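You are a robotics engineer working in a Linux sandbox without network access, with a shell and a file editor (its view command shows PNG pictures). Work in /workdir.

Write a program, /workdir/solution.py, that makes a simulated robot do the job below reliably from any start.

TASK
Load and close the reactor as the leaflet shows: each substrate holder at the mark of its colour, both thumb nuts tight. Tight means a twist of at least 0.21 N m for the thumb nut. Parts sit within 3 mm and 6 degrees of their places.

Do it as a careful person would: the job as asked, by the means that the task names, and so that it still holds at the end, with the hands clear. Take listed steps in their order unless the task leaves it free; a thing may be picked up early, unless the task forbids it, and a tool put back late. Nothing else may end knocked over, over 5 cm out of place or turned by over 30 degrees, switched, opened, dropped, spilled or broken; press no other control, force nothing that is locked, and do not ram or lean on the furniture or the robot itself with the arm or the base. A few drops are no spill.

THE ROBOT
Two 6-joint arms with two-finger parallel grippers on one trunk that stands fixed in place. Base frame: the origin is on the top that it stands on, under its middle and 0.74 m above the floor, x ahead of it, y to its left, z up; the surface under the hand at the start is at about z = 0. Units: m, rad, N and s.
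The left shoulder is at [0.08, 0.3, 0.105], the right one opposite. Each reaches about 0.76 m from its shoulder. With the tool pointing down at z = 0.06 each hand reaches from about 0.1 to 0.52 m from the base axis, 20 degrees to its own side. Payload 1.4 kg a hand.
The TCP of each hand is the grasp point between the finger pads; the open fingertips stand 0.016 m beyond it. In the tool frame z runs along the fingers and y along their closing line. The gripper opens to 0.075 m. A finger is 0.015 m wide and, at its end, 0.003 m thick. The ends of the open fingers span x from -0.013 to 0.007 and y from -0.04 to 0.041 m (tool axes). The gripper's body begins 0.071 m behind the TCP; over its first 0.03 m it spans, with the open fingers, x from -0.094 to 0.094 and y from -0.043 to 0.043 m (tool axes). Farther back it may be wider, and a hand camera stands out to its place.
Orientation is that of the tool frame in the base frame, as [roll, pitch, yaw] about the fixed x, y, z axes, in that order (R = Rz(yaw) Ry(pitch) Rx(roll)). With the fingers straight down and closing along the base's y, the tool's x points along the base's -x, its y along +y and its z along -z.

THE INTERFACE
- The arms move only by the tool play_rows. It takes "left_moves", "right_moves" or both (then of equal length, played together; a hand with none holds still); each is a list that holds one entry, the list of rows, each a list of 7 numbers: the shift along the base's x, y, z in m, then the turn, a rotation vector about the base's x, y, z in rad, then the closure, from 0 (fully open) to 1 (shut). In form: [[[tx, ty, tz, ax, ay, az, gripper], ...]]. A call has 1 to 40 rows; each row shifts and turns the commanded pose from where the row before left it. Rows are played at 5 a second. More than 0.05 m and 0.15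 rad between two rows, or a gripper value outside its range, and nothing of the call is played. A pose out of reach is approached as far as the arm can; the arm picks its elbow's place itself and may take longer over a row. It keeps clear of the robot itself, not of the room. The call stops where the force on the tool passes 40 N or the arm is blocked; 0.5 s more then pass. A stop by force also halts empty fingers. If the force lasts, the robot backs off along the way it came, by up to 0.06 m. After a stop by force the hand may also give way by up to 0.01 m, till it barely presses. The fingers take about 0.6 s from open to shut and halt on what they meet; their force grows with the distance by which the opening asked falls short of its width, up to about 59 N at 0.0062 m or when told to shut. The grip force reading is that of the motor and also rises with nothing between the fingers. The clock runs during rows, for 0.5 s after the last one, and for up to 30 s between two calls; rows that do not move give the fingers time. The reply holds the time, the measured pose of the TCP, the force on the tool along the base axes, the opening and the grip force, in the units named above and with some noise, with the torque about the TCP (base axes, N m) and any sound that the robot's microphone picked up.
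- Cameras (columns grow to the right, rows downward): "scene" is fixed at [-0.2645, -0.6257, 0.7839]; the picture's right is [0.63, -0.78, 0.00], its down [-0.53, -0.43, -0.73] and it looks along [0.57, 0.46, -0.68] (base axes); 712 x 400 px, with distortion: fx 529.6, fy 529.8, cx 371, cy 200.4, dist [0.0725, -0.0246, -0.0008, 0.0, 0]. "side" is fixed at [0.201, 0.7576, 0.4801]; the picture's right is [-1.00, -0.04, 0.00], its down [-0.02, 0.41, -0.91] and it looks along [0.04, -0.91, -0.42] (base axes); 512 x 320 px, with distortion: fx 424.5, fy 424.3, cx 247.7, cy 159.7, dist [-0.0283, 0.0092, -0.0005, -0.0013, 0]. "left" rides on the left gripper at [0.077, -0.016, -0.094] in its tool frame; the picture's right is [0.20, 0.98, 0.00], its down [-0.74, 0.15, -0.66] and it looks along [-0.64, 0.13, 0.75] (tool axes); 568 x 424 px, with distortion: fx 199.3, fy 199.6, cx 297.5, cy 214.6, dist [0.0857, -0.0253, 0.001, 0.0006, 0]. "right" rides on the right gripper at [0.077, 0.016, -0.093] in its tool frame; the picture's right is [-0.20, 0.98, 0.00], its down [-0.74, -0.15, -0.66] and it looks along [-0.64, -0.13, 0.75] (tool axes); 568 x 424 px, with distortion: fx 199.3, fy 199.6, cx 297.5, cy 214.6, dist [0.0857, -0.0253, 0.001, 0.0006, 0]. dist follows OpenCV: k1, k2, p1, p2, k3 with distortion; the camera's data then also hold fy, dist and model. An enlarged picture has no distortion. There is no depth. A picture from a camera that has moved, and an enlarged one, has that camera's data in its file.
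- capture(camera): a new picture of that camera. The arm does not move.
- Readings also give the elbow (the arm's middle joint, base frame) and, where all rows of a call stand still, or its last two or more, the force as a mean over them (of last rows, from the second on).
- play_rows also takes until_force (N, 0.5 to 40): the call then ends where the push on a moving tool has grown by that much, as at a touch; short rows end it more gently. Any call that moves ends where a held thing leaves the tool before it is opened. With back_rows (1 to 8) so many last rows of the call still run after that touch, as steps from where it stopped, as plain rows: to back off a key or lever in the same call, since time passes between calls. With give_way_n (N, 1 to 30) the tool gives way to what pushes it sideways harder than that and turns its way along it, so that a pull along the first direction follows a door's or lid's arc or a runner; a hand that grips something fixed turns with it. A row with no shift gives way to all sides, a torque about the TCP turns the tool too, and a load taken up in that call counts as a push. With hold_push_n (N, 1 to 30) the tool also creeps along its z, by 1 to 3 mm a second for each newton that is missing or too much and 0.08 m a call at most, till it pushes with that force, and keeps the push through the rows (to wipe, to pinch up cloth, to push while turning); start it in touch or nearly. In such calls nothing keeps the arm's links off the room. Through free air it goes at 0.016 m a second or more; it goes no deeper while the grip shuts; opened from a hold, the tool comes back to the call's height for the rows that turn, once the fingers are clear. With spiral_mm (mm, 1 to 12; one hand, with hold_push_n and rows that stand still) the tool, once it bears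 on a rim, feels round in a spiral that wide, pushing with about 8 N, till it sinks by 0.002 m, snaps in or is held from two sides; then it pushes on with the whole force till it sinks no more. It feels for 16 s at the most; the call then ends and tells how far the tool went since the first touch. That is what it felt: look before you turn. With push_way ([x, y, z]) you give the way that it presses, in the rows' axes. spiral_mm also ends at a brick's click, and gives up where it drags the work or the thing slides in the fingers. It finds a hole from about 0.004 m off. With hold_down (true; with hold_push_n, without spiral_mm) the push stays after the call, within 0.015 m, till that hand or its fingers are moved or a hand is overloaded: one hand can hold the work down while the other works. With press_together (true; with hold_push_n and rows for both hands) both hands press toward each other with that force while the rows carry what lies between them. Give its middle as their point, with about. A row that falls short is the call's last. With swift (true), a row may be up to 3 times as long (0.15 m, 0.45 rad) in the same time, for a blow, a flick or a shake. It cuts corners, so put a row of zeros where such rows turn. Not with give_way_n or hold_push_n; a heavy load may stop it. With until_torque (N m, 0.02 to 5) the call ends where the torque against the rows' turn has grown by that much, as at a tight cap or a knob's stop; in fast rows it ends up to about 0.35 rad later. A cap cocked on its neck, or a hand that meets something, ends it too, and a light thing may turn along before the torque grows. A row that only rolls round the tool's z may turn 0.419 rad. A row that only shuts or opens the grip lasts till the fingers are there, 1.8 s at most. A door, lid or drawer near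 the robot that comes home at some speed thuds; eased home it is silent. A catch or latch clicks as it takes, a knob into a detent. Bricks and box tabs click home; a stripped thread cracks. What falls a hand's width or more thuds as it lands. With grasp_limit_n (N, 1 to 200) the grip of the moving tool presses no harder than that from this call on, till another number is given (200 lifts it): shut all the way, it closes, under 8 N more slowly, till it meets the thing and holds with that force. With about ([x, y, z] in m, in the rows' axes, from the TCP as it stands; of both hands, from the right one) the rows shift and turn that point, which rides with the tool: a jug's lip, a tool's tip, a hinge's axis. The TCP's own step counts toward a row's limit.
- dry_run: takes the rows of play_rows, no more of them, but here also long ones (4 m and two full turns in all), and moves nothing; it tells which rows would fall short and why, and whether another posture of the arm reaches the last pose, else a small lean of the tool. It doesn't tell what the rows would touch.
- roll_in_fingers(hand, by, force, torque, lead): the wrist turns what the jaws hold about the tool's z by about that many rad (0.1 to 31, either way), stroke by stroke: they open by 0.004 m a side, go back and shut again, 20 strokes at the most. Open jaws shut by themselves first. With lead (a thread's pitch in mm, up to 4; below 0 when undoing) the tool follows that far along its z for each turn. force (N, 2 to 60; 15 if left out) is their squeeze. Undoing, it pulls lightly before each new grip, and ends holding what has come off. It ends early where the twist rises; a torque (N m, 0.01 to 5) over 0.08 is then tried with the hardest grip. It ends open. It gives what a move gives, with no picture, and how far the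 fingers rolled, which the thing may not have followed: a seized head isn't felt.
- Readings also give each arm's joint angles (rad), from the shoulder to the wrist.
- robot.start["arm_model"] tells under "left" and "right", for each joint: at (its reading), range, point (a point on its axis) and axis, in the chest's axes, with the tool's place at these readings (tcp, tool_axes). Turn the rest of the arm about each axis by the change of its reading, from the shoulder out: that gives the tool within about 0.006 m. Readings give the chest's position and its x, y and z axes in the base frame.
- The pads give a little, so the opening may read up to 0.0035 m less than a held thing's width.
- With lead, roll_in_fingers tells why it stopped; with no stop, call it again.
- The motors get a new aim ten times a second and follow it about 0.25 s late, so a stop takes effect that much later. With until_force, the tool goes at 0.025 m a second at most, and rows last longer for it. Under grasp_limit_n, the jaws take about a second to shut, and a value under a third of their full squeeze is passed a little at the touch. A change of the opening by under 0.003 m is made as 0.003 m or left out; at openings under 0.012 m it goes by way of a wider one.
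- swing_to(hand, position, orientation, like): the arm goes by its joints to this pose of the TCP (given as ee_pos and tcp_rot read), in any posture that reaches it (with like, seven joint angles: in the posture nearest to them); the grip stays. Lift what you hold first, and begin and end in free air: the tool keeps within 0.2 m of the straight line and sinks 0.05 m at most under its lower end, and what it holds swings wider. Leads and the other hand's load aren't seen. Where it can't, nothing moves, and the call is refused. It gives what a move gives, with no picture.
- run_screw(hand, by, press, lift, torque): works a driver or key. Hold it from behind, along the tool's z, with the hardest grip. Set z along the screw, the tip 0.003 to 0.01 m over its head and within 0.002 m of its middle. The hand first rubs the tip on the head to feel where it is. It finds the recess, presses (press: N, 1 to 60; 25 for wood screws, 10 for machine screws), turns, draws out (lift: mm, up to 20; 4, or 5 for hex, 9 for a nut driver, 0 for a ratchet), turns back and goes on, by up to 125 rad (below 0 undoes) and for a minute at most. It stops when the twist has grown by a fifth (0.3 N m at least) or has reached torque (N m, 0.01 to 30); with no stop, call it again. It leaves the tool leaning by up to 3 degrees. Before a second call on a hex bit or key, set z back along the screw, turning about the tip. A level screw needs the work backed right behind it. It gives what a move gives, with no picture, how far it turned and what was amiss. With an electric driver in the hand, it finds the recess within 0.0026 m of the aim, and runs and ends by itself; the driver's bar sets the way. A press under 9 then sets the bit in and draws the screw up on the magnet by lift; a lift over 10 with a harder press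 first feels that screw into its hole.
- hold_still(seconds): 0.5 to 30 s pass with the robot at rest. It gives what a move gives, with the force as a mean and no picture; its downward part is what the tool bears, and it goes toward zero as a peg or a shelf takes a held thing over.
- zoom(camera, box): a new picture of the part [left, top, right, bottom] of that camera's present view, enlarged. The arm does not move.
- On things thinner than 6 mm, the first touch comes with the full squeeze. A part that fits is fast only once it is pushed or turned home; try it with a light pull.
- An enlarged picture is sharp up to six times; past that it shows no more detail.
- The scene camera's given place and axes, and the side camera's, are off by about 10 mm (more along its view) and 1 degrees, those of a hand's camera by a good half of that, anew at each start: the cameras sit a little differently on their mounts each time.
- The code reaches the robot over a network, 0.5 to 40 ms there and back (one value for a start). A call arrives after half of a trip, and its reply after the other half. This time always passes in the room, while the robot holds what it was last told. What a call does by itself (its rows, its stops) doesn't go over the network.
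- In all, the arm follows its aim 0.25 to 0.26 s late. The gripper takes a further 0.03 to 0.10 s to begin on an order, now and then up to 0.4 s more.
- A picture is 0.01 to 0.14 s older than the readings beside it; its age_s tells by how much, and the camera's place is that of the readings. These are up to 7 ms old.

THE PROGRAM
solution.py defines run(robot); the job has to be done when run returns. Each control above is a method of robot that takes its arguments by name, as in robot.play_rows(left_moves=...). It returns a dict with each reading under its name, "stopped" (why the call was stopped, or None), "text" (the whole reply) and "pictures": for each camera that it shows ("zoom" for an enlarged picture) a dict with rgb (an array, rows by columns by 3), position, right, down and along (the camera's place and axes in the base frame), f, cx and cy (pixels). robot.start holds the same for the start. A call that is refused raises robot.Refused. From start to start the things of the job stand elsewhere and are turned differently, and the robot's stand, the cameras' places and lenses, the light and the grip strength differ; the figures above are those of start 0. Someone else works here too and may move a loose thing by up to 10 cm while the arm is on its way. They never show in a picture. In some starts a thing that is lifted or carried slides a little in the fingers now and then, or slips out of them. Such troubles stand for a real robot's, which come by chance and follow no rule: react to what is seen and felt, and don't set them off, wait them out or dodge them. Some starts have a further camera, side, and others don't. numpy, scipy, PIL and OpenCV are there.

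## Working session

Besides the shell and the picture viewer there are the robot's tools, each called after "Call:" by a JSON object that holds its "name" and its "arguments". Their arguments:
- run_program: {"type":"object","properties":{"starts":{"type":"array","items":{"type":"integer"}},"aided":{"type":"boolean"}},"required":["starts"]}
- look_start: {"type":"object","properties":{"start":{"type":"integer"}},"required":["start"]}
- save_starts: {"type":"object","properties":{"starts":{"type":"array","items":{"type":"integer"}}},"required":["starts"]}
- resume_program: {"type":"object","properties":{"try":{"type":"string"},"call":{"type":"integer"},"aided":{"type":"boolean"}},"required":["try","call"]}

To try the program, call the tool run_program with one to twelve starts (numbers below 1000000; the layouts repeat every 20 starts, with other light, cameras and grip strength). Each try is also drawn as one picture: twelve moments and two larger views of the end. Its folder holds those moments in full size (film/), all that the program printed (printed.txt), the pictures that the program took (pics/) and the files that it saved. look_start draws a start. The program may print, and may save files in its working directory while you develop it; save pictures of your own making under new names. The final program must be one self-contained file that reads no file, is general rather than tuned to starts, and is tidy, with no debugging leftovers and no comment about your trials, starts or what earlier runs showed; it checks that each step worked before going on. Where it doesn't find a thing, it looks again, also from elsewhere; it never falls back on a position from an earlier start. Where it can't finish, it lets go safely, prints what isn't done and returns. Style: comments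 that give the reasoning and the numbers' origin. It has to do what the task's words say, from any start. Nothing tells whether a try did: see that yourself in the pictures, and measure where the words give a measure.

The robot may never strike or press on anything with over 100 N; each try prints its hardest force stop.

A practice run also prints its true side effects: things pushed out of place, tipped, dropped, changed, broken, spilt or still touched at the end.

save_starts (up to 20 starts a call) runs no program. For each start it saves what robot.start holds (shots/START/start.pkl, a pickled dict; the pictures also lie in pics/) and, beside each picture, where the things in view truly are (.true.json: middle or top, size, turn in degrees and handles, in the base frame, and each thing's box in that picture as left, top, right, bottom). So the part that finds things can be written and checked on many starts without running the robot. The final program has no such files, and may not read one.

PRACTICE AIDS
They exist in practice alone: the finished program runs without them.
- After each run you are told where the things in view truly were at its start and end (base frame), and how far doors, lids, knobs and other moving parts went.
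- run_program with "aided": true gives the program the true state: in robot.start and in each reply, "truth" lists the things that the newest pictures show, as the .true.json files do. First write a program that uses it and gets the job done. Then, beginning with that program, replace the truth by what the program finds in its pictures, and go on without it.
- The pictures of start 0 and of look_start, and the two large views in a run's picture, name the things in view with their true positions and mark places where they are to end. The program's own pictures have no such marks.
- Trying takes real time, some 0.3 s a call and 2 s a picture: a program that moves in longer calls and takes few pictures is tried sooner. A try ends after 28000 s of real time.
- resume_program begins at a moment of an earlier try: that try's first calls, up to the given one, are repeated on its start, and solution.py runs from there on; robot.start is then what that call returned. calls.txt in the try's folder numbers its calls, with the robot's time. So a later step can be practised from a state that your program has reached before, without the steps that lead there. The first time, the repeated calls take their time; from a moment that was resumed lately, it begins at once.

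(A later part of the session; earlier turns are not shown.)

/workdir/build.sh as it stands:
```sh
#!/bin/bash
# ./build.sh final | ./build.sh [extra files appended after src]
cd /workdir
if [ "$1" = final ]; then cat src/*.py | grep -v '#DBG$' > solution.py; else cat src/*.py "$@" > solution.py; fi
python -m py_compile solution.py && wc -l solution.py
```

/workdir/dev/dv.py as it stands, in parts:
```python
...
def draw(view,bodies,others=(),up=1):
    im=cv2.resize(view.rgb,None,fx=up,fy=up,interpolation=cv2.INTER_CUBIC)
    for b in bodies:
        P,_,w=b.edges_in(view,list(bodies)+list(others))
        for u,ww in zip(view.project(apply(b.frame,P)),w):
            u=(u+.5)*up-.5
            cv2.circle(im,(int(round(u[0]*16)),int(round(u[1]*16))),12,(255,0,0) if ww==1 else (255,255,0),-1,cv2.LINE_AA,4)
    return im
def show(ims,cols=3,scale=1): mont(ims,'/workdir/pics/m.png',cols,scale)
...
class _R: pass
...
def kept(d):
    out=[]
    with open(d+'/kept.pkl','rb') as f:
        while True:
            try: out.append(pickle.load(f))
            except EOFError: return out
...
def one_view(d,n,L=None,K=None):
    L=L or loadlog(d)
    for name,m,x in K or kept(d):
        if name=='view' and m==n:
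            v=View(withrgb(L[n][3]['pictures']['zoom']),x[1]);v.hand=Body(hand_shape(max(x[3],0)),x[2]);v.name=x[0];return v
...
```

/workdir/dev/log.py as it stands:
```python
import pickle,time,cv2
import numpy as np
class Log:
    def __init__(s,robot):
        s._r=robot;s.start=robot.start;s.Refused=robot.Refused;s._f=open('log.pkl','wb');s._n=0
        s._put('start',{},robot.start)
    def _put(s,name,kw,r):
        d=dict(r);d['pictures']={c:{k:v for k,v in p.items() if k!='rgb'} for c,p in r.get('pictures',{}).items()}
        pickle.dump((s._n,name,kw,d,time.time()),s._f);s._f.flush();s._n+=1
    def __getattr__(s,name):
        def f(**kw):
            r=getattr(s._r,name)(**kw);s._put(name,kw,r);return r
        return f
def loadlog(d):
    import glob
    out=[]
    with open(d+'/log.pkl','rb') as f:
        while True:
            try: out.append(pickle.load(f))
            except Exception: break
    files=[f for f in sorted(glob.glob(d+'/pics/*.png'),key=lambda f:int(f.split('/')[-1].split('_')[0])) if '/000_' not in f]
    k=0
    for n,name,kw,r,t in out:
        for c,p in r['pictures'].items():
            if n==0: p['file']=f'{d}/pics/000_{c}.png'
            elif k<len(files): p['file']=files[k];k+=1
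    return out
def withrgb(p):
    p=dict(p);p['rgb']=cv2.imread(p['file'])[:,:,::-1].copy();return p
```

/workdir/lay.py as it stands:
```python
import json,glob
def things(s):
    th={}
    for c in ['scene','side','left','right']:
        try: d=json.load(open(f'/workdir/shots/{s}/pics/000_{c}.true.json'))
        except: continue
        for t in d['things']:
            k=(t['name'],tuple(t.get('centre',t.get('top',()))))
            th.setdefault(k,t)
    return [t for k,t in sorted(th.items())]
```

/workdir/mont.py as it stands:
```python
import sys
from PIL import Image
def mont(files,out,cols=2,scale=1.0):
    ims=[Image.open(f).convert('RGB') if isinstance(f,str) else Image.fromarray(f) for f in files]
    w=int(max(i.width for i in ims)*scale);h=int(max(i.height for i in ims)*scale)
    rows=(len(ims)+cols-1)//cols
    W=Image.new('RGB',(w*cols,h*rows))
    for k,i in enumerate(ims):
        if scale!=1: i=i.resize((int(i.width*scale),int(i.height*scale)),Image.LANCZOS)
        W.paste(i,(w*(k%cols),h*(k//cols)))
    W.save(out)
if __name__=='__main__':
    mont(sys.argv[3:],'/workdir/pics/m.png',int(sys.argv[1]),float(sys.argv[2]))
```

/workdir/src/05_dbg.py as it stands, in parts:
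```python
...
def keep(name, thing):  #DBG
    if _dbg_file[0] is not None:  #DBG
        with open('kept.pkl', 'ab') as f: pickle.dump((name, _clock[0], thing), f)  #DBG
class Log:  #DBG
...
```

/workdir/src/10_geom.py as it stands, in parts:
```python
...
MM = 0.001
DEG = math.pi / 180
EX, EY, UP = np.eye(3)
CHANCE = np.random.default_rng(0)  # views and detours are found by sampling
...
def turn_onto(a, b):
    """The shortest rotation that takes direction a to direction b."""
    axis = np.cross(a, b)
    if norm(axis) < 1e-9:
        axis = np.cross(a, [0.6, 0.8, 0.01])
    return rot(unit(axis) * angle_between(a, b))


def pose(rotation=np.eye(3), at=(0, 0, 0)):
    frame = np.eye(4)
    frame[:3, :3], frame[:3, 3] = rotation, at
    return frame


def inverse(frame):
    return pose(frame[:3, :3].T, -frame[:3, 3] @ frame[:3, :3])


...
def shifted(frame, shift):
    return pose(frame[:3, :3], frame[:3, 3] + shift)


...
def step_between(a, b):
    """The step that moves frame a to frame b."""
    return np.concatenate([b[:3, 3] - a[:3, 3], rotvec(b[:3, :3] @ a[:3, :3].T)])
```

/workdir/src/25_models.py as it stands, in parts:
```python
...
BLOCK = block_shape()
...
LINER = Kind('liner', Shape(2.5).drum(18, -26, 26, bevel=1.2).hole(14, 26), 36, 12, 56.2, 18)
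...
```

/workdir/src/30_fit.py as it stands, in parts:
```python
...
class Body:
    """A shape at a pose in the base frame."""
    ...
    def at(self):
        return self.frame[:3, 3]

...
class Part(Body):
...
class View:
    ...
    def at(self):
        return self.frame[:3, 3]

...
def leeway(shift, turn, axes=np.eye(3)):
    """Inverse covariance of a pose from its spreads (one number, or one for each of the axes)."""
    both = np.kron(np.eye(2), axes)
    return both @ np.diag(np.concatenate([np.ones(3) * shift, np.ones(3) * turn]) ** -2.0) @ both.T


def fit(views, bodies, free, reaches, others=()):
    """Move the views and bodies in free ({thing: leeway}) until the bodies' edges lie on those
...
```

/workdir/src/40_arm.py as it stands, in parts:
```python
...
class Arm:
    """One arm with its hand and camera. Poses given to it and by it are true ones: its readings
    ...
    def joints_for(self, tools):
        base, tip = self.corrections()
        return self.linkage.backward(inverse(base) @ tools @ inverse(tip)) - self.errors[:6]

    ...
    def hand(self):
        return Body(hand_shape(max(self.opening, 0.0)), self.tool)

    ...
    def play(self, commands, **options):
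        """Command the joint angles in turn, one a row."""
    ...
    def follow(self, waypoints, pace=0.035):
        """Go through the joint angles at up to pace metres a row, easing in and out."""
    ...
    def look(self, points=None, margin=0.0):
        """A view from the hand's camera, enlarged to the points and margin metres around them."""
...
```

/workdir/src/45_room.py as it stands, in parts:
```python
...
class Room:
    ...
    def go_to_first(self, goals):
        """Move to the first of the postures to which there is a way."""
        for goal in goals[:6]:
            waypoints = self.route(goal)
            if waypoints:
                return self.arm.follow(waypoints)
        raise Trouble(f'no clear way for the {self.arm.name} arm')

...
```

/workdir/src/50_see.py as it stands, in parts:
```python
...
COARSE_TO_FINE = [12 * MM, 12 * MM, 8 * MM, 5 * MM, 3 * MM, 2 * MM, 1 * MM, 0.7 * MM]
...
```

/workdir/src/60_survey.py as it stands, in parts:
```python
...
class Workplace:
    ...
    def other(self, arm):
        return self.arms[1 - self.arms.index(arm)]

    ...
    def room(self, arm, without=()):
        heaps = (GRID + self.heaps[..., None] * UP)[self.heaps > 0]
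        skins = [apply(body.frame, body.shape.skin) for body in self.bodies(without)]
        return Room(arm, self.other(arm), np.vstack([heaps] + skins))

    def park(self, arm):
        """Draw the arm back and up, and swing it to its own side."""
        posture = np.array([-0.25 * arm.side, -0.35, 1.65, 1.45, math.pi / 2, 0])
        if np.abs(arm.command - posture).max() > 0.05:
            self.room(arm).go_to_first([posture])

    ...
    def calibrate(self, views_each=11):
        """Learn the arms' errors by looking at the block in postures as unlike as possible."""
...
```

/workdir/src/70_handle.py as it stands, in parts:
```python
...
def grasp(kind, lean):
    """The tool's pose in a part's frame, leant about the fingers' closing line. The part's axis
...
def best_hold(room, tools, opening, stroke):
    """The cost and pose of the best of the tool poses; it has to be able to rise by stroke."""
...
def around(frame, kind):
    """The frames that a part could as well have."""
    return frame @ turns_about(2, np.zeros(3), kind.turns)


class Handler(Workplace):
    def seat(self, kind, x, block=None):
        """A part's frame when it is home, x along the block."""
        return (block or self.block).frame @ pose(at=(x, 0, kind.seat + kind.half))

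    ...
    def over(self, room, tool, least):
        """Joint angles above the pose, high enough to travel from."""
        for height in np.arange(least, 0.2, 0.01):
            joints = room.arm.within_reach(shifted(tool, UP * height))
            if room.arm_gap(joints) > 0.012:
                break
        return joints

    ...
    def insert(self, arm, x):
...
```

Call:
{"name": "run_program", "arguments": {"starts": [12], "aided": true}}

```text
start 12: the program crashed; ended at 302 s after 184 calls; force stops 0; side effects: reactor liner2 is still touched; picture: runs/007_start12/film.png
truly, at the start (base frame, m): reactor block middle [0.318, -0.089, 0.058], turned -107.0 degrees; white liner middle [0.383, 0.269, 0.034], turned -88.0 degrees; blue substrate holder middle [0.252, 0.201, 0.038], turned -44.0 degrees; liner lid middle [0.308, 0.266, 0.021], turned -88.0 degrees; white liner middle [0.419, 0.206, 0.034], turned 178.0 degrees; orange substrate holder middle [0.206, 0.141, 0.038], turned -107.0 degrees; liner lid middle [0.311, 0.193, 0.021], turned -88.0 degrees; white liner middle [0.389, 0.123, 0.034], turned -88.0 degrees; green substrate holder middle [0.22, 0.281, 0.038], turned -147.0 degrees; liner lid middle [0.297, 0.12, 0.021], turned 2.0 degrees; clamp bar middle [0.367, -0.429, 0.024], turned -89.0 degrees; disc spring pack middle [0.268, -0.269, 0.006], turned 128.0 degrees; disc spring pack middle [0.244, -0.378, 0.014], turned 9.0 degrees; thumb nut middle [0.321, -0.423, 0.017], turned 6.0 degrees; thumb nut middle [0.191, -0.429, 0.009], turned -66.0 degrees; reactor leaflet middle [0.573, -0.301, 0.133], turned -89.0 degrees
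truly, at the end (base frame, m): reactor block middle [0.318, -0.089, 0.058], turned -107.0 degrees; white liner middle [0.337, -0.033, 0.076], turned 30.0 degrees; blue substrate holder middle [0.252, 0.201, 0.038], turned -44.0 degrees; liner lid middle [0.308, 0.266, 0.021], turned -88.0 degrees; white liner middle [0.312, -0.08, 0.072], turned 145.0 degrees; liner lid middle [0.311, 0.193, 0.021], turned -88.0 degrees; white liner middle [0.302, -0.142, 0.102], turned -106.0 degrees; green substrate holder middle [0.22, 0.281, 0.038], turned -147.0 degrees; liner lid middle [0.297, 0.12, 0.021], turned 2.0 degrees; clamp bar middle [0.367, -0.429, 0.024], turned -89.0 degrees; disc spring pack middle [0.268, -0.269, 0.006], turned 128.0 degrees; disc spring pack middle [0.244, -0.378, 0.014], turned 9.0 degrees; thumb nut middle [0.321, -0.423, 0.017], turned 6.0 degrees; thumb nut middle [0.191, -0.429, 0.009], turned -66.0 degrees; clamp board middle [0.317, -0.429, 0.01], turned -89.0 degrees; reactor leaflet middle [0.573, -0.301, 0.133], turned -89.0 degrees
Traceback (most recent call last):
  File "solution.py", line 1242, in run
    for p,x in zip([p for p in w.parts if p.kind is LINER],BORES): move(w,p,x)
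                                                                   ~~~~^^^^^^^
  File "solution.py", line 1238, in move
    if insert: w.insert(a,x)
               ~~~~~~~~^^^^^
  File "solution.py", line 1187, in insert
    tool, depth = self.bring(arm, x), kind.entry - kind.seat
                  ~~~~~~~~~~^^^^^^^^
  File "solution.py", line 1181, in bring
    arm.settle(shifted(tool, UP * (depth + height)), tolerance, patience=3)
    ~~~~~~~~~~^^^^^^^^^^^^^^^^^^^^^^^^^^^^^^^^^^^^^^^^^^^^^^^^^^^^^^^^^^^^^
  File "solution.py", line 728, in settle
    self.glide(tool)
    ~~~~~~~~~~^^^^^^
  File "solution.py", line 719, in glide
    self.play(commands[1:] + commands[-1:])
    ~~~~~~~~~^^^^^^^^^^^^^^^^^^^^^^^^^^^^^^
  File "solution.py", line 676, in play
    raise Halted(f"the {self.name} arm stopped: {reply['stopped'] or 'out of reach'}")
<run_path>.Halted: the left arm stopped: out of reach
```

```bash
cd /workdir; sed -n '/gauge/,$p' runs/007_start12/dbg.txt | tr -s ' ' | cut -c1-210 | head -52; tail -3 runs/007_start12/dbg.txt
```

```text
[76 135s] gauge [-5.47 -5.17 0. 0. 0. 18.52]
[76 135s] plan left liner 0.4158 (4.999999999999992, array([-0.09, 0.17, 1.91, 1.02, 1.47, 1.48]))
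[76 135s] plan right liner 6.802 (49.999999999999986, array([ 1.02, 1. , 0.78, 0.5 , 1.38, -0.12]))
[79 144s] pick liner (0.9830338496754603, 151) [ 2.23 0.29 0.2 7.1 5.59 -2.11]
[80 146s] glide 6 miss [ 1.19 1.14 2.28 -3.13 -2.06 1.45] dq [ -5.06 1.38 -10.05 7.23 -3.24 -3.63] lead [-1.31 19.78 -1.8 -0.27 -9.99 1.62] F [-1.3 0.4 0.9]
[81 148s] glide 3 miss [ 0.43 0.13 1.59 -0.11 -7.02 -2.25] dq [-0.68 -5.47 0.11 -1.37 -0.7 -2.89] lead [ -4.43 14.31 8.36 -8.87 -10.7 -8.14] F [ 1.5 -0.5 1.1]
[82 149s] glide 1 miss [ 0.92 0.55 1.22 1.98 -4.05 -0.6 ] dq [-0.65 -1.29 -3.88 1.06 1.62 -1.21] lead [ -5.08 -12.54 2.8 -7.81 -9.08 -9.35] F [1.3 0.9 0.4]
[83 150s] glide 1 miss [ 0.81 -0.02 -1.03 1.06 2.93 -1.18] dq [ 1.05 6.6 -3.93 0.15 1.32 -0.15] lead [ -4.04 -5.94 -12.18 6.15 8.07 -9.5 ] F [ 0.1 -0.4 -0.3]
[84 151s] glide 1 miss [ 1.31 1.8 -0.33 -5.06 0.9 6.29] dq [-7.98 5.9 -4.44 0.09 -4.91 -1.75] lead [ -4.23 12.65 -16.62 5.01 3.15 -9.35] F [-1.9 0.5 -1.4]
[85 152s] glide 1 miss [ 0.29 1.25 -0.44 4.11 0.88 2.85] dq [-1.74 1.51 -0.94 -0.13 4.17 1.15] lead [ -5.97 14.16 -17.56 3.87 -2.58 -8.2 ] F [-2. -0.5 -0.8]
[86 153s] glide 1 miss [-0.98 0.59 0.09 -1.47 0.98 -7.9 ] dq [ -2.81 -0.51 0.62 1.93 -1.29 -10.77] lead [ -8.78 13.65 -16.94 5.03 5.46 -5.52] F [-2.3 -1. -0.8]
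[87 154s] glide 1 miss [ 3.35 0.24 2.2 0.64 -8.96 -9.11] dq [ 0.14 4.36 -14.33 1.73 -0.07 -8.94] lead [ -8.64 -6.89 -6.08 7.73 -6.82 -14.46] F [3.4 0.3 0.2]
[88 154s] glide 1 miss [ 3.64 -0.21 2.46 1.11 -9.03 -0.12] dq [ 1.84 2.76 -13.64 1.62 0.25 1.81] lead [ -5.07 9.51 -21.89 9.35 -5.2 -12.65] F [-1.5 -0.1 -0.5]
[89 155s] glide 1 miss [-1.49 0.89 -1.18 -3.33 5.93 -3.23] dq [-4.64 2.43 2.67 1.8 -2.74 -7.97] lead [ -0.89 11.94 -19.22 11.15 4.01 -2.72] F [-2.6 0.5 -1.1]
[90 156s] glide 1 miss [ 1.94 0.34 2. -0.16 -7.01 -3.25] dq [-0.94 -0.08 -8.01 1.48 -0.74 -4.15] lead [-4.69 11.86 0.24 12.63 -7.49 -9.4 ] F [0.6 0.2 0.8]
[91 158s] fingers 0 0.0351 31.3
[91 158s] gripped 0.0351 [-1.35 -2.54 28.05] [ 87.79 7.08 -996.11]
[92 160s] glide 4 miss [ 3.65 0.93 2.85 0.95 -14.95 1.29] dq [ -2.19 -1.36 -10.08 -3.45 -0.37 -0.78] lead [ -3.85 -12.61 -18.33 10.28 -2.98 -3.16] F [ 0.6 -0.8 -1. ]
[94 170s] glide 5 miss [-0.04 0.83 -0.81 -5.08 0.34 2.15] dq [ -1.97 -8.38 16.04 -11.81 -2.89 0.26] lead [ 1.85 -19.63 24.41 -19.31 14.75 -7.58] F [ 1.3 -2.7 0.2]
[96 170s] sight (0.8774824057759856, 134) [-3.32 -0.39 26.51] [ 102.44 -4.35 -994.73] block (0.7699883330159939, 426) [-1.48 1.03 0.75 0.33 3.75 -2.73]
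[97 172s] glide 2 miss [-0.92 0.84 0.98 9.35 1.35 -6.53] dq [ 2.18 2.46 -7.19 12.98 3.58 -4.47] lead [ -1.57 -30.21 20.31 -12.02 14.47 0.78] F [ 1.5 -3.3 1.1]
[98 173s] glide 1 miss [-0.61 2.39 -1.7 1.39 2.45 -1.99] dq [ -2.14 -10.29 22.84 -10.53 -1.44 -4.16] lead [ 1.61 -3.54 14.59 -4.53 13.04 -9.41] F [-1.8 4.7 -1.9]
[99 174s] glide 1 miss [-1.25 1.12 1.57 0.74 -1.29 -1.37] dq [ 1.74 -7.61 6.23 1.38 1.5 0.36] lead [ -2.01 -18.86 20.82 -6.12 -5.25 -9.05] F [ 1.5 -1.7 0.2]
[101 174s] sight (0.8303051301997144, 134) [-3.33 -0.38 26.31] [ 107.58 -6.32 -994.18] block (0.8170998752635303, 424) [-1.53 1.9 0.68 -0.36 6.2 0.29]
[102 175s] glide 1 miss [ 0.43 -0.47 -0.06 -1.34 2.54 3.7 ] dq [-1.35 4.37 -7.39 3.42 -2.87 2.37] lead [ -6.39 -26.74 20.11 -8.97 3.88 -8.77] F [ 1.9 -4. 0.3]
[103 176s] glide 1 miss [-0.72 0.59 -1.43 4.43 -1.14 -7.22] dq [ 1.99 -3.57 12.06 -5.84 3.23 -5.3 ] lead [-4.4 3.18 3.81 0.16 -3.52 -0.05] F [ 0.5 0.8 -1.1]
[104 177s] glide 1 miss [ 0.9 1.36 -0.67 -0.03 -0.82 -1.51] dq [-3.21 -4.87 10.63 -6.68 0.67 -4.74] lead [ 0.54 -16.12 18.88 -14.18 7.42 -9.99] F [-0.7 0.8 -0.6]
[105 178s] glide 1 miss [-0.24 0.05 0.1 -1.79 -1.72 -1.73] dq [ 0.66 -4.09 6.29 -4.73 0.57 -1.05] lead [ -3.09 -20.21 25.17 -18.91 7.98 -11.04] F [ 2.6 -3.7 0. ]
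[106 178s] glide 1 miss [ 1.18 0.42 -1.99 2.31 4.07 4.13] dq [-3.74 6.29 -2.65 0.49 -2.35 0.37] lead [ 0.01 -13.92 22.51 -18.42 5.63 -10.67] F [ 1.9 -3. 2.7]
[107 180s] glide 2 miss [ 0.04 -0.38 -2.92 3.36 1.48 -3.05] dq [ 0.59 3.83 5.55 -6. 0.43 -2.51] lead [ -3.16 10.58 28.06 -24.42 -6.32 2.74] F [-0.3 0.2 4.3]
[108 181s] glide 2 miss [ 0.98 0.51 -4.72 2.05 2.04 -0.09] dq [ -2.79 1.88 15.58 -14.95 -0.75 -2.91] lead [ 0.96 12.46 43.08 -39.37 6. -8.16] F [ 1.6 -2.2 5.9]
[109 182s] glide 3 miss [ 0.11 -0.4 -6.23 7.41 7.47 -3.18] dq [-0.66 10.54 7.18 -7.97 -2.7 -3.91] lead [ -4.41 23.01 34.68 -32.97 -9.45 -12.08] F [ 0.9 -1.7 8.6]
[110 184s] glide 5 miss [ 0.15 -0.53 -11.45 9.72 12.44 1.5 ] dq [ -1.62 16.96 16.92 -19.2 -5.78 -0.19] lead [ -3.06 39.46 44.42 -44.2 -15.23 -12.26] F [ 0.3 -1. 10.4]
[111 186s] glide 6 miss [ -0.17 -0.84 -16.9 13.03 14.88 -0.01] dq [ -0.65 21.36 31.37 -34.02 -6.2 -0.74] lead [ -4.4 43.86 58.87 -59.02 -21.43 -3.96] F [-0.2 -1.3 12.4]
[112 188s] glide 8 miss [ 0.85 -0.77 -22.15 25.19 29.89 -2.48] dq [ -5.44 42.55 16.82 -23.37 -13.21 -7.99] lead [ -6.18 65.05 44.32 -48.37 -34.63 -8.66] F [-1.3 1.8 11.4]
[113 191s] glide 10 miss [ 0.24 -1.68 -27.65 30.57 35.18 -2.46] dq [ -3.66 53.57 20.7 -30.76 -15. -6.16] lead [ -9.84 76.07 48.2 -55.76 -37.5 -14.81] F [-2.8 1.4 16.6]
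[114 194s] glide 12 miss [ 0.03 -2.4 -32.82 32.92 37.29 -4.04] dq [ -2.5 60.3 30.46 -44.2 -15.62 -6.57] lead [-12.34 82.8 57.96 -69.2 -38.12 -21.38] F [-6. 5.2 15. ]
[115 197s] glide 12 miss [ 0.01 -2.5 -34.98 34.09 39.73 -1.65] dq [ -2.83 64.46 32.11 -47.52 -17.09 -4.45] lead [-10.73 86.96 59.61 -72.52 -39.59 -21.95] F [-4.2 1.7 19.7]
[116 199s] glide 6 miss [ 0.01 -2.7 -34.93 37.39 42.17 -2.1 ] dq [ -2.77 69.32 24.09 -40.33 -17.54 -4.84] lead [-13.5 91.82 51.59 -65.33 -40.04 -22.34] F [-3.7 2.1 18.4]
[117 201s] glide 6 miss [ 0.11 -2.71 -34.81 38.31 42.54 -1.99] dq [ -2.92 70.6 21.65 -38.2 -17.4 -4.87] lead [-15.42 93.1 49.15 -63.2 -39.9 -22.37] F [-5.3 1.1 18.5]
[118 203s] glide 6 miss [ 0.01 -2.71 -34.72 37.47 42.02 -0.11] dq [ -2.65 69.98 22.29 -38.95 -17.3 -2.71] lead [-15.15 92.48 49.79 -63.95 -39.8 -20.21] F [-5.4 2.4 18.5]
[119 204s] fingers 0.043 0.0428 0.1
[120 207s] glide 11 miss [-0.24 0.84 -2.95 1.21 0.99 -0.25] dq [ -0.56 -6.73 22.68 -14.5 -0.27 -0.82] lead [-1.69 0.02 14.43 -8.5 6.48 -2.24] F [-0.7 0.5 -0.1]
[120 207s] plan left liner 0.8688 (15.000000000000018, array([0.27, 0.27, 1.74, 0.82, 1.57, 0.01]))
[120 207s] plan right liner inf None
[122 214s] pick liner (0.8787982702794253, 146) [ 1.25 1.31 -0.38 7.56 -5.91 -2.97]
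[123 216s] glide 6 miss [ 1.3 0.19 4.07 5.51 -2.95 -0.2 ] dq [ 1.41 0.81 -17.29 15.02 6.18 -0.38] lead [-2.34 18.21 -9.04 7.52 12.93 -5.63] F [-0.2 0.7 1. ]
[124 217s] glide 3 miss [ 1.1 1.6 2.88 -1.2 -1.29 3.01] dq [-5.57 -1.31 -9.8 9.55 -1.44 -2.25] lead [-1.82 16.9 -1.55 2.05 11.49 -5.13] F [-0.1 0. 1.6]
[125 218s] glide 1 miss [ 1.83 -0.01 2.11 1.69 -6.12 -0.02] dq [ 0.24 -0.04 -8.09 2.64 3.15 -0.54] lead [ -3.51 -11.29 -16.34 8.64 -3.6 -5.79] F [-1.3 0.6 -1.6]
[126 219s] glide 1 miss [-0.11 1.34 0.4 -0.62 0.62 3.02] dq [-3.89 -1.59 0.43 1.62 -0.95 -0.65] lead [ -0.14 -10.62 -15.91 10.25 5.8 -6.44] F [-1.5 0.4 -2.1]
[127 220s] glide 1 miss [ 1.31 0.38 1.14 0.31 -3.73 1.49] dq [-1.35 0.3 -4.73 0.92 1.25 -0.15] lead [ -5.1 -10.95 3.52 11.17 -5.5 -6.59] F [ 1.5 -1.3 -0.2]
[128 221s] glide 1 miss [ 1.52 -0.52 1.92 -2.08 -5.16 -1.04] dq [-0.05 -0.52 -6.68 1.66 -0.94 -0.82] lead [ -5.15 6.23 -14.93 12.83 5.81 -6.09] F [-0.4 0.1 0.1]
[181 292s] gripped 0.035 [11.14  0.13 29.36] [-498.66   -2.01 -866.79]
[182 293s]   glide 4 miss [ 0.51 -0.34  4.36 -4.33 -5.93 -0.32] dq [-0.62 -6.4  -8.36  7.68 -1.89 -0.18] lead [ -7.47 -18.27 -19.17  14.96   0.48 -10.66] F [ 1.2 -1.1 -2.9]
[184 302s] REPLY play_rows None ['left hand out of reach, approached as far as the arm can: row 24 (row 24: the arm would meet the other arm; short by 0.007 m and 0.017 rad)']
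```

```bash
cd /workdir && python - <<'E'
import sys;sys.path.insert(0,'/workdir/dev')
from dv import *
d='runs/007_start12';L=loadlog(d);K=kept(d)
ns=[n for name,n,x in K if name=='view' and n>76];print(ns)
for n in ns:
    print(n,[(t['name'][:7],t['centre'],t['tilt']) for t in L[n][3].get('truth',[]) if t['name']=='white liner' and t['centre'][2]>.04])
show([one_view(d,n,L,K).rgb for n in (79,100,101,ns[-3],ns[-2])]+[cv2.imread(sorted(glob.glob(d+'/film/*'))[-2])[:,:,::-1].copy()],3,.8)
E
ls runs/007_start12/film; grep -E 'sight \(|gripped' runs/007_start12/dbg.txt | tr -s ' '
```

```text
[79, 95, 96, 100, 101, 122, 139, 140, 144, 145, 172]
79 []
95 [('white l', [0.334, -0.04, 0.092], 0)]
96 [('white l', [0.334, -0.04, 0.092], 0)]
100 [('white l', [0.335, -0.04, 0.082], 1)]
101 [('white l', [0.335, -0.04, 0.082], 1)]
122 [('white l', [0.337, -0.033, 0.076], 10)]
139 [('white l', [0.337, -0.033, 0.076], 10), ('white l', [0.32, -0.09, 0.087], 1)]
140 [('white l', [0.337, -0.033, 0.076], 10), ('white l', [0.32, -0.09, 0.087], 1)]
144 [('white l', [0.337, -0.033, 0.076], 10), ('white l', [0.319, -0.092, 0.085], 1)]
145 [('white l', [0.337, -0.033, 0.076], 10), ('white l', [0.319, -0.092, 0.085], 1)]
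172 [('white l', [0.337, -0.033, 0.076], 10), ('white l', [0.312, -0.08, 0.072], 62)]
00_0s.png
01_24s.png
02_47s.png
03_65s.png
04_91s.png
05_113s.png
06_130s.png
07_158s.png
08_188s.png
09_225s.png
10_265s.png
11_302s.png
[91 158s] gripped 0.0351 [-1.35 -2.54 28.05] [ 87.79 7.08 -996.11]
[96 170s] sight (0.8774824057759856, 134) [-3.32 -0.39 26.51] [ 102.44 -4.35 -994.73] block (0.7699883330159939, 426) [-1.48 1.03 0.75 0.33 3.75 -2.73]
[101 174s] sight (0.8303051301997144, 134) [-3.33 -0.38 26.31] [ 107.58 -6.32 -994.18] block (0.8170998752635303, 424) [-1.53 1.9 0.68 -0.36 6.2 0.29]
[134 227s] gripped 0.0349 [ 4.54 2.07 32.15] [-253.68 3.39 -967.28]
[140 235s] sight (0.8162330154944617, 141) [ 4.61 -0.27 28.77] [-240.83 2.02 -970.57] block (0.8977603321117589, 540) [-1.87 0.36 1.84 -2.68 -9.87 -0.6 ]
[145 238s] sight (0.7975098381364409, 141) [ 4.69 -0.25 28.65] [-240.04 1.33 -970.76] block (0.9032595111191926, 538) [-0.78 1.37 0.82 -1.74 -7.39 4.5 ]
[181 292s] gripped 0.035 [11.14 0.13 29.36] [-498.66 -2.01 -866.79]
```

View /workdir/pics/m.png

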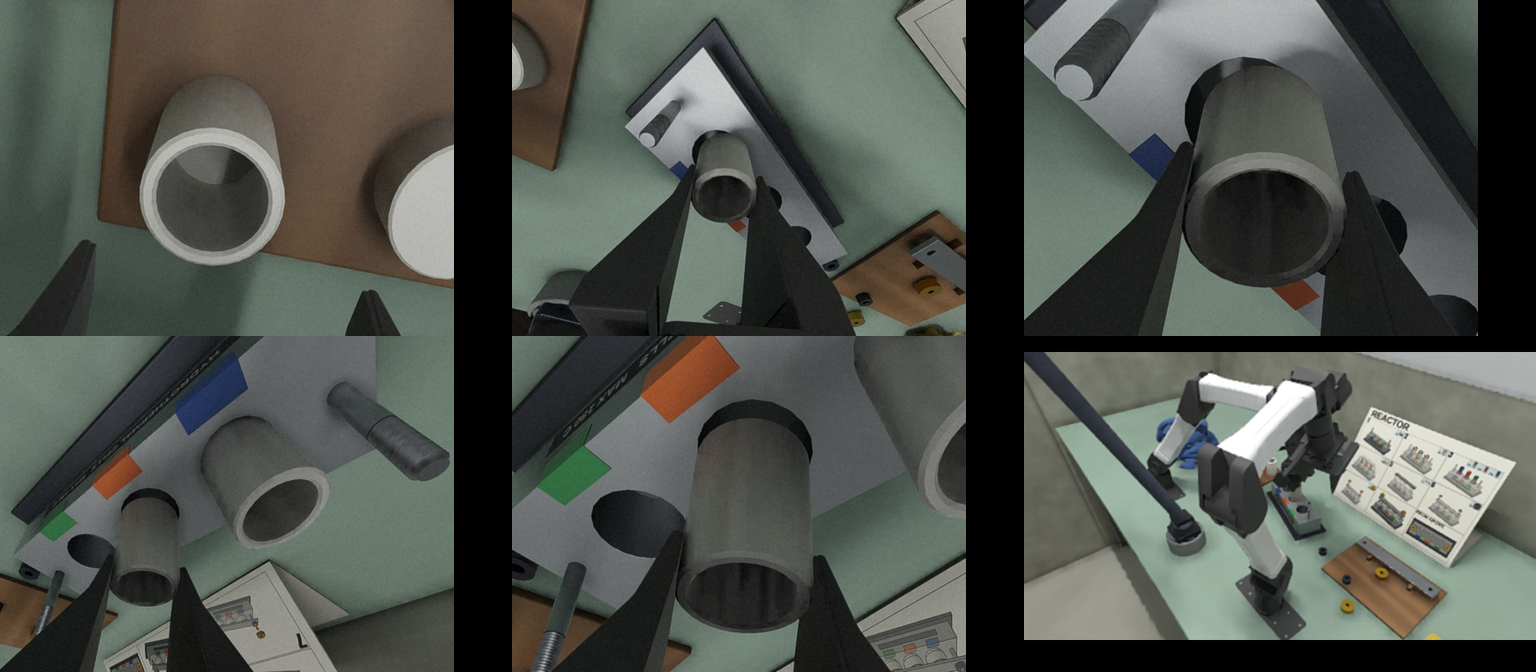

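```bash
cd /workdir && cat > dev/b1.py <<'E'
import sys;sys.path.insert(0,'/workdir/dev')
from dv import *
d='runs/007_start12';L=loadlog(d);K=kept(d)
ims=[]
for n,p,z in ((101,[-1.35,0,28.05],[87.8,7,-996]),(145,[4.54,0,32.15],[-253.7,3,-967])):
    v=one_view(d,n,L,K);T=v.hand.frame
    part=Part(LINER,T@pose(turn_onto(UP,np.array(z)/1e3),np.array(p)*MM))
    ims.append(draw(v,[part,v.hand],up=1.4))
    c=fit([v],[part],{part:leeway([3*MM,1*MM,2*MM],[.02,.1,.02],T[:3,:3])},COARSE_TO_FINE[4:]+[.4*MM],[v.hand])[part]
    print((inverse(T)@part.frame)[:3,3]*1e3,np.sqrt(np.diag(c))*1e3)
    ims.append(draw(v,[part,v.hand],up=1.4))
    h=Body(v.hand.shape,T);fit([v],[h],{h:leeway(.005,.001)},[2*MM,MM,.5*MM]);print('hand',(inverse(T)@h.frame)[:3,3]*1e3)
show([np.clip((i/255)**.6*255,0,255).astype(np.uint8) for i in ims],2,1)
E
python dev/b1.py
```

```text
[-3.38 -0.35 26.47] [ 0.13  0.12  0.36  3.22  3.25 19.85]
hand [-0.18 -0.01  0.33]
[ 4.63 -0.24 28.75] [ 0.14  0.21  0.22  4.72  4.23 19.98]
hand [-0.14 -0.02  0.09]
```

View /workdir/pics/m.png

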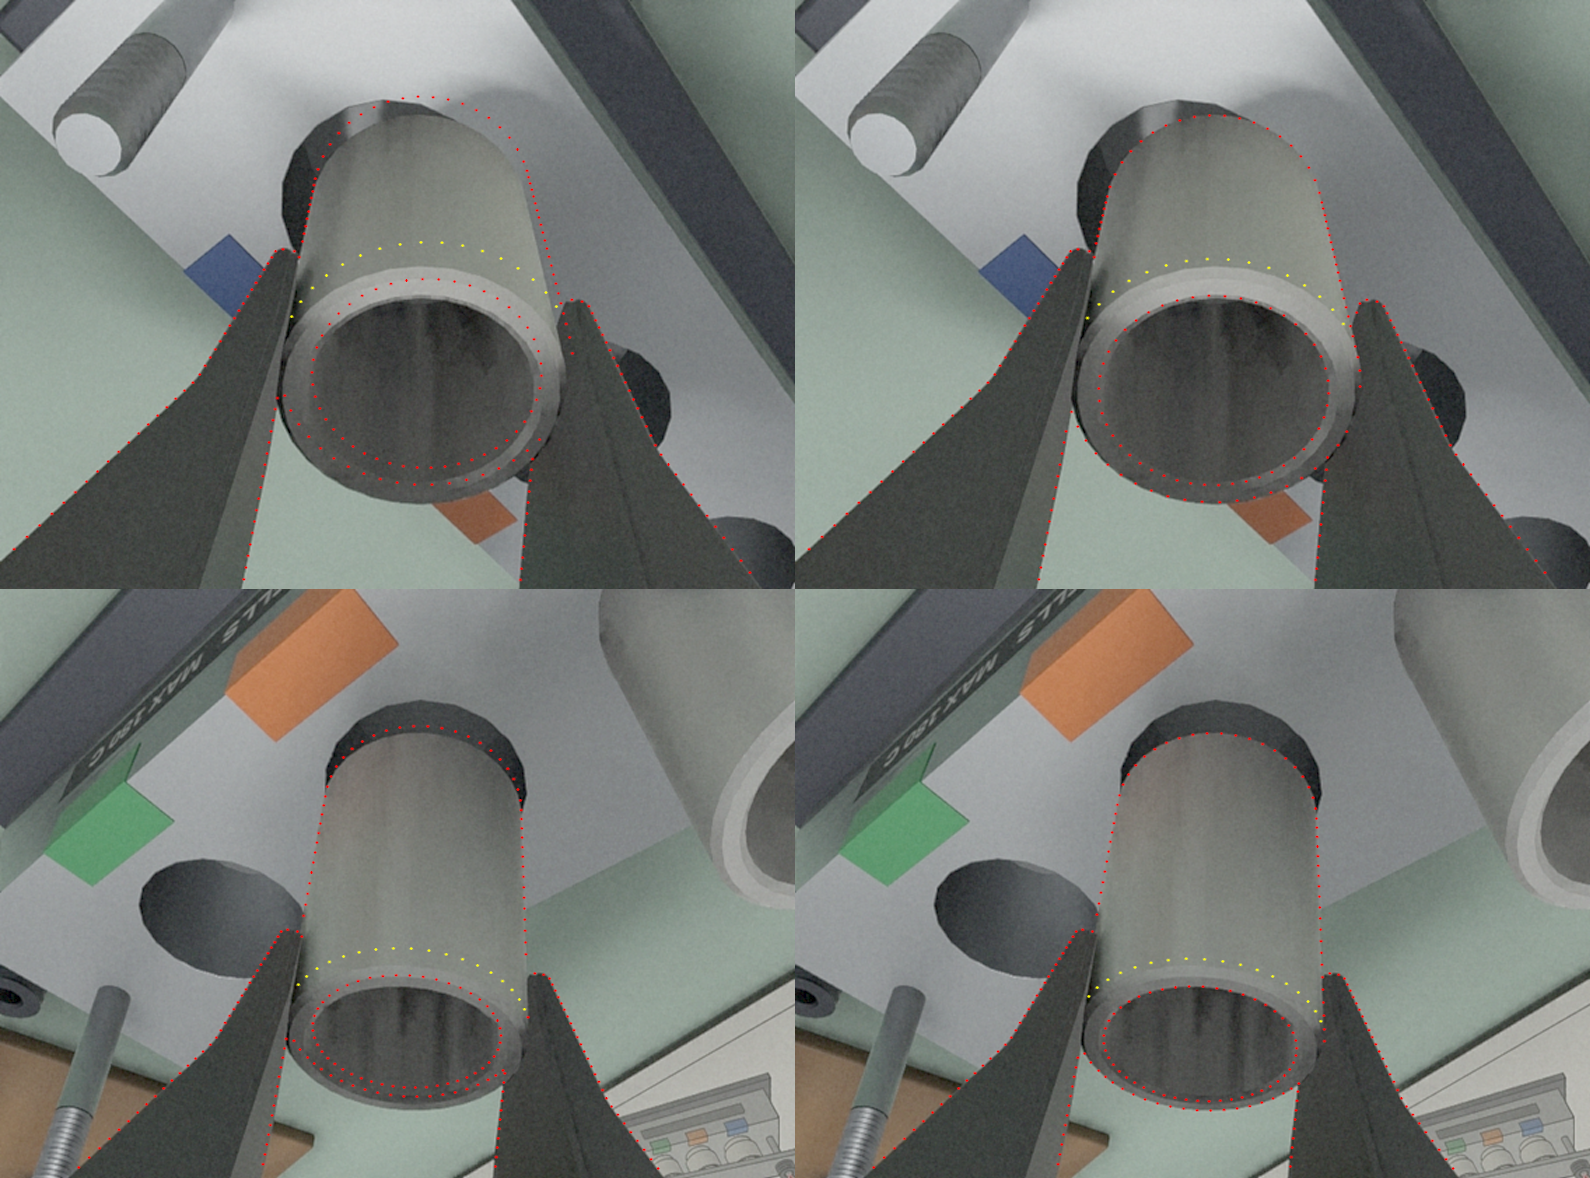

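```bash
cd /workdir && sed -i 's/\[-0.25 \* arm.side/[-0.8 * arm.side/' src/60_survey.py && cat > dev/x_b.py <<'E'
def run(robot):
    robot=Log(robot);w=Handler(robot)
    for a in w.arms: a.follow([np.array([-0.25 * a.side, -0.35, 1.65, 1.45, math.pi / 2, 0])])
    w.calibrate(6)
    a=w.arms[0 if w.block.at[1]>-0.1 else 1];w.park(w.other(a));room=w.room(a)
    c,tool=min((best_hold(room,around(shifted(w.seat(LINER,0),UP*.06),LINER)@grasp(LINER,l*DEG),.036,.02) for l in(-15,15)),key=lambda v:v[0])
    a.closure=.5;room.go_to_first([w.over(room,tool,.03)]);q0=a.joints_for(tool);a.follow([q0])
    keep('setup',(a.name,a.errors,a.mount,w.block.frame,q0))
    def shot(tag):
        r=a.joints;a.look(w.block.corners,.01);keep('shot',(tag,a.command,r,a.joints))
    for j in range(6):
        for o in [*range(4,37,4),*range(32,-37,-4),*range(-32,1,4)]:
            q=q0.copy();q[j]+=o*1e-3;a.play([q]);shot(j)
    for n in (1,4,12):
        for k in range(10):
            q=q0+CHANCE.uniform(-.025,.025,6);a.play(np.linspace(a.command,q,n+1)[1:]);shot(10+n)
    for k in range(10):
        q=q0+CHANCE.uniform(-.015,.015,6);amp=(Arm.LEAD_UP-Arm.LEAD_DOWN)*.9
        a.play([q]+[q+amp*(1-i/28)*(1 if i%4<2 else -1) for i in range(28)]+[q]);shot(50)
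E
./build.sh dev/x_b.py
```

```text
1223 solution.py
```

Call:
{"name": "run_program", "arguments": {"starts": [12,4], "aided": true}}

```text
start 12: the program crashed; ended at 72 s after 38 calls; force stops 0; side effects: none; picture: runs/008_start12/film.png
truly, at the start (base frame, m): reactor block middle [0.318, -0.089, 0.058], turned -107.0 degrees; white liner middle [0.383, 0.269, 0.034], turned -88.0 degrees; blue substrate holder middle [0.252, 0.201, 0.038], turned -44.0 degrees; liner lid middle [0.308, 0.266, 0.021], turned -88.0 degrees; white liner middle [0.419, 0.206, 0.034], turned 178.0 degrees; orange substrate holder middle [0.206, 0.141, 0.038], turned -107.0 degrees; liner lid middle [0.311, 0.193, 0.021], turned -88.0 degrees; white liner middle [0.389, 0.123, 0.034], turned -88.0 degrees; green substrate holder middle [0.22, 0.281, 0.038], turned -147.0 degrees; liner lid middle [0.297, 0.12, 0.021], turned 2.0 degrees; clamp bar middle [0.367, -0.429, 0.024], turned -89.0 degrees; disc spring pack middle [0.268, -0.269, 0.006], turned 128.0 degrees; disc spring pack middle [0.244, -0.378, 0.014], turned 9.0 degrees; thumb nut middle [0.321, -0.423, 0.017], turned 6.0 degrees; thumb nut middle [0.191, -0.429, 0.009], turned -66.0 degrees; reactor leaflet middle [0.573, -0.301, 0.133], turned -89.0 degrees
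truly, at the end (base frame, m): reactor block middle [0.318, -0.089, 0.058], turned -107.0 degrees; white liner middle [0.383, 0.269, 0.034], turned -88.0 degrees; blue substrate holder middle [0.252, 0.201, 0.038], turned -44.0 degrees; liner lid middle [0.308, 0.266, 0.021], turned -88.0 degrees; white liner middle [0.419, 0.206, 0.034], turned 178.0 degrees; orange substrate holder middle [0.206, 0.141, 0.038], turned -107.0 degrees; liner lid middle [0.311, 0.193, 0.021], turned -88.0 degrees; white liner middle [0.389, 0.123, 0.034], turned -88.0 degrees; green substrate holder middle [0.22, 0.281, 0.038], turned -147.0 degrees; liner lid middle [0.297, 0.12, 0.021], turned 2.0 degrees; clamp bar middle [0.367, -0.429, 0.024], turned -89.0 degrees; disc spring pack middle [0.268, -0.269, 0.006], turned 128.0 degrees; disc spring pack middle [0.244, -0.378, 0.014], turned 9.0 degrees; thumb nut middle [0.321, -0.423, 0.017], turned 6.0 degrees; thumb nut middle [0.191, -0.429, 0.009], turned -66.0 degrees; liner board middle [0.311, 0.193, 0.004], turned -88.0 degrees
Traceback (most recent call last):
  File "solution.py", line 1211, in run
    a.closure=.5;room.go_to_first([w.over(room,tool,.03)]);q0=a.joints_for(tool);a.follow([q0])
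                                   ~~~~~~^^^^^^^^^^^^^^^
  File "solution.py", line 1121, in over
    joints = room.arm.within_reach(shifted(tool, UP * height))
                                   ~~~~~~~^^^^^^^^^^^^^^^^^^^
  File "solution.py", line 102, in shifted
    return pose(frame[:3, :3], frame[:3, 3] + shift)
                ~~~~~^^^^^^^^
TypeError: 'NoneType' object is not subscriptable

start 4: the program ran to its end; ended at 361 s after 553 calls; force stops 0; side effects: none; picture: runs/008_start4/film.png
truly, at the start (base frame, m): reactor block middle [0.273, -0.151, 0.058], turned -6.0 degrees; white liner middle [0.391, 0.216, 0.034], turned -93.0 degrees; blue substrate holder middle [0.243, 0.134, 0.038], turned 14.0 degrees; liner lid middle [0.316, 0.22, 0.021], turned -93.0 degrees; white liner middle [0.41, 0.133, 0.034], turned 177.0 degrees; orange substrate holder middle [0.251, 0.082, 0.038], turned -111.0 degrees; liner lid middle [0.312, 0.147, 0.021], turned -93.0 degrees; white liner middle [0.383, 0.071, 0.034], turned -93.0 degrees; green substrate holder middle [0.241, 0.224, 0.038], turned -93.0 degrees; liner lid middle [0.309, 0.074, 0.021], turned -93.0 degrees; clamp bar middle [0.336, -0.426, 0.024], turned -90.0 degrees; disc spring pack middle [0.259, -0.304, 0.014], turned 28.0 degrees; disc spring pack middle [0.223, -0.453, 0.014], turned -80.0 degrees; thumb nut middle [0.408, -0.401, 0.009], turned -74.0 degrees; thumb nut middle [0.282, -0.514, 0.017], turned -143.0 degrees; liner board middle [0.312, 0.147, 0.004], turned -93.0 degrees
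truly, at the end (base frame, m): reactor block middle [0.273, -0.151, 0.058], turned -6.0 degrees; white liner middle [0.391, 0.216, 0.034], turned -93.0 degrees; blue substrate holder middle [0.243, 0.134, 0.038], turned 14.0 degrees; liner lid middle [0.316, 0.22, 0.021], turned -93.0 degrees; white liner middle [0.41, 0.133, 0.034], turned 177.0 degrees; orange substrate holder middle [0.251, 0.082, 0.038], turned -111.0 degrees; liner lid middle [0.312, 0.147, 0.021], turned -93.0 degrees; white liner middle [0.383, 0.071, 0.034], turned -93.0 degrees; green substrate holder middle [0.241, 0.224, 0.038], turned -93.0 degrees; liner lid middle [0.309, 0.074, 0.021], turned -93.0 degrees; clamp bar middle [0.336, -0.426, 0.024], turned -90.0 degrees; disc spring pack middle [0.259, -0.304, 0.014], turned 28.0 degrees; disc spring pack middle [0.223, -0.453, 0.014], turned -80.0 degrees; thumb nut middle [0.408, -0.401, 0.009], turned -74.0 degrees; thumb nut middle [0.282, -0.514, 0.017], turned -143.0 degrees; blue t-shirt middle [0.237, 0.423, 0.044], its own corners (two of the hem, then the upper outer ends) [[0.143, 0.414, 0.003], [0.247, 0.441, 0.002], [0.156, 0.294, 0.012], [0.168, 0.482, 0.001]], the middle of its top edge [0.347, 0.39, 0.005], 12% lying open
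```

```bash
cd /workdir; cat > dev/b2.py <<'E'
import sys;sys.path.insert(0,'/workdir/dev')
from dv import *
d=sys.argv[1];L=loadlog(d);K=kept(d);rb=_R();rb.start=L[0][3]
h,err,mount,B,q0=[x for name,n,x in K if name=='setup'][0];a=Arm(rb,h);a.errors=err;a.mount=mount;print(h,q0)
R=[]
for name,n,x in K:
    if name!='shot':continue
    v=one_view(d,n,L,K);b=Body(BLOCK,B)
    fit([v],[b],{b:leeway(.02,.1)},COARSE_TO_FINE[3:]+[.5*MM],[v.hand])
    T=B@inverse(b.frame)@v.hand.frame
    R.append((x[0],x[1]-q0,x[2]-q0,x[3]-q0,a.joints_for(T)-q0,step_between(v.hand.frame@pose(at=[0,0,.05]),T@pose(at=[0,0,.05]))))
pickle.dump(R,open('dev/hyst.pkl','wb'))
E
python dev/b2.py runs/008_start4; python -c "import matplotlib" ; cat > dev/plot.py <<'E'
import numpy as np,cv2
COL=[(200,0,0),(0,0,220),(0,150,0),(200,120,0),(150,0,150),(0,150,150)]
def plot(series,title='',w=500,h=330,lines=True):
    im=np.full((h,w,3),255,np.uint8);X=np.concatenate([s[0] for s in series]);Y=np.concatenate([s[1] for s in series])
    x0,x1,y0,y1=X.min(),X.max(),Y.min(),Y.max()
    f=lambda x,y:np.c_[40+(np.array(x)-x0)/(x1-x0+1e-9)*(w-50),h-22-(np.array(y)-y0)/(y1-y0+1e-9)*(h-40)].round().astype(int)
    def ticks(a,b):
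        s=10**np.floor(np.log10((b-a)/3+1e-9));s*=min([k for k in(1,2,5,10) if (b-a)/(s*k)<9]);return np.arange(np.ceil(a/s),b/s+1e-9)*s
    for t in ticks(x0,x1): p=f([t,t],[y0,y1]);cv2.line(im,tuple(p[0]),tuple(p[1]),(220,)*3);cv2.putText(im,f'{t:g}',(p[0][0]-10,h-5),0,.4,(0,0,0))
    for t in ticks(y0,y1): p=f([x0,x1],[t,t]);cv2.line(im,tuple(p[0]),tuple(p[1]),(220,)*3);cv2.putText(im,f'{t:g}',(2,p[0][1]+4),0,.4,(0,0,0))
    for s,c in zip(series,COL*3):
        p=f(*s)
        if lines: cv2.polylines(im,[p.astype(np.int32)],False,c,1,cv2.LINE_AA)
        for q in p: cv2.circle(im,tuple(q),2,c,-1)
    cv2.putText(im,title,(50,13),0,.45,(0,0,0));return im
E
python - <<'E'
import sys;sys.path.insert(0,'/workdir/dev')
from dv import *
from plot import plot
R=pickle.load(open('/workdir/dev/hyst.pkl','rb'));ims=[]
for j in range(6):
    D=np.array([r[1:] for r in R if r[0]==j])*1e3
    ims.append(plot([(D[:,0,j],D[:,2,j]-D[:,0,j]),(D[:,0,j],D[:,4,j]-D[:,2,j])],f'j{j+1}: read-cmd (red), true-read (blue) vs cmd'))
show(ims,3,1)
for t in (11,14,22,50):
    D=np.array([r[1:] for r in R if r[0]==t])*1e3;print(t,'read-cmd sd',(D[:,2]-D[:,0]).std(0),'true-read sd',(D[:,4]-D[:,2]).std(0),'cart',D[:,5-1].std(0) if 0 else '')
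E
```

```text
Traceback (most recent call last):
  File "/workdir/dev/b2.py", line 3, in <module>
    d=sys.argv[1];L=loadlog(d);K=kept(d);rb=_R();rb.start=L[0][3]
                                            ^^
NameError: name '_R' is not defined
Traceback (most recent call last):
  File "<string>", line 1, in <module>
    import matplotlib
ModuleNotFoundError: No module named 'matplotlib'
Traceback (most recent call last):
  File "<stdin>", line 4, in <module>
FileNotFoundError: [Errno 2] No such file or directory: '/workdir/dev/hyst.pkl'
```

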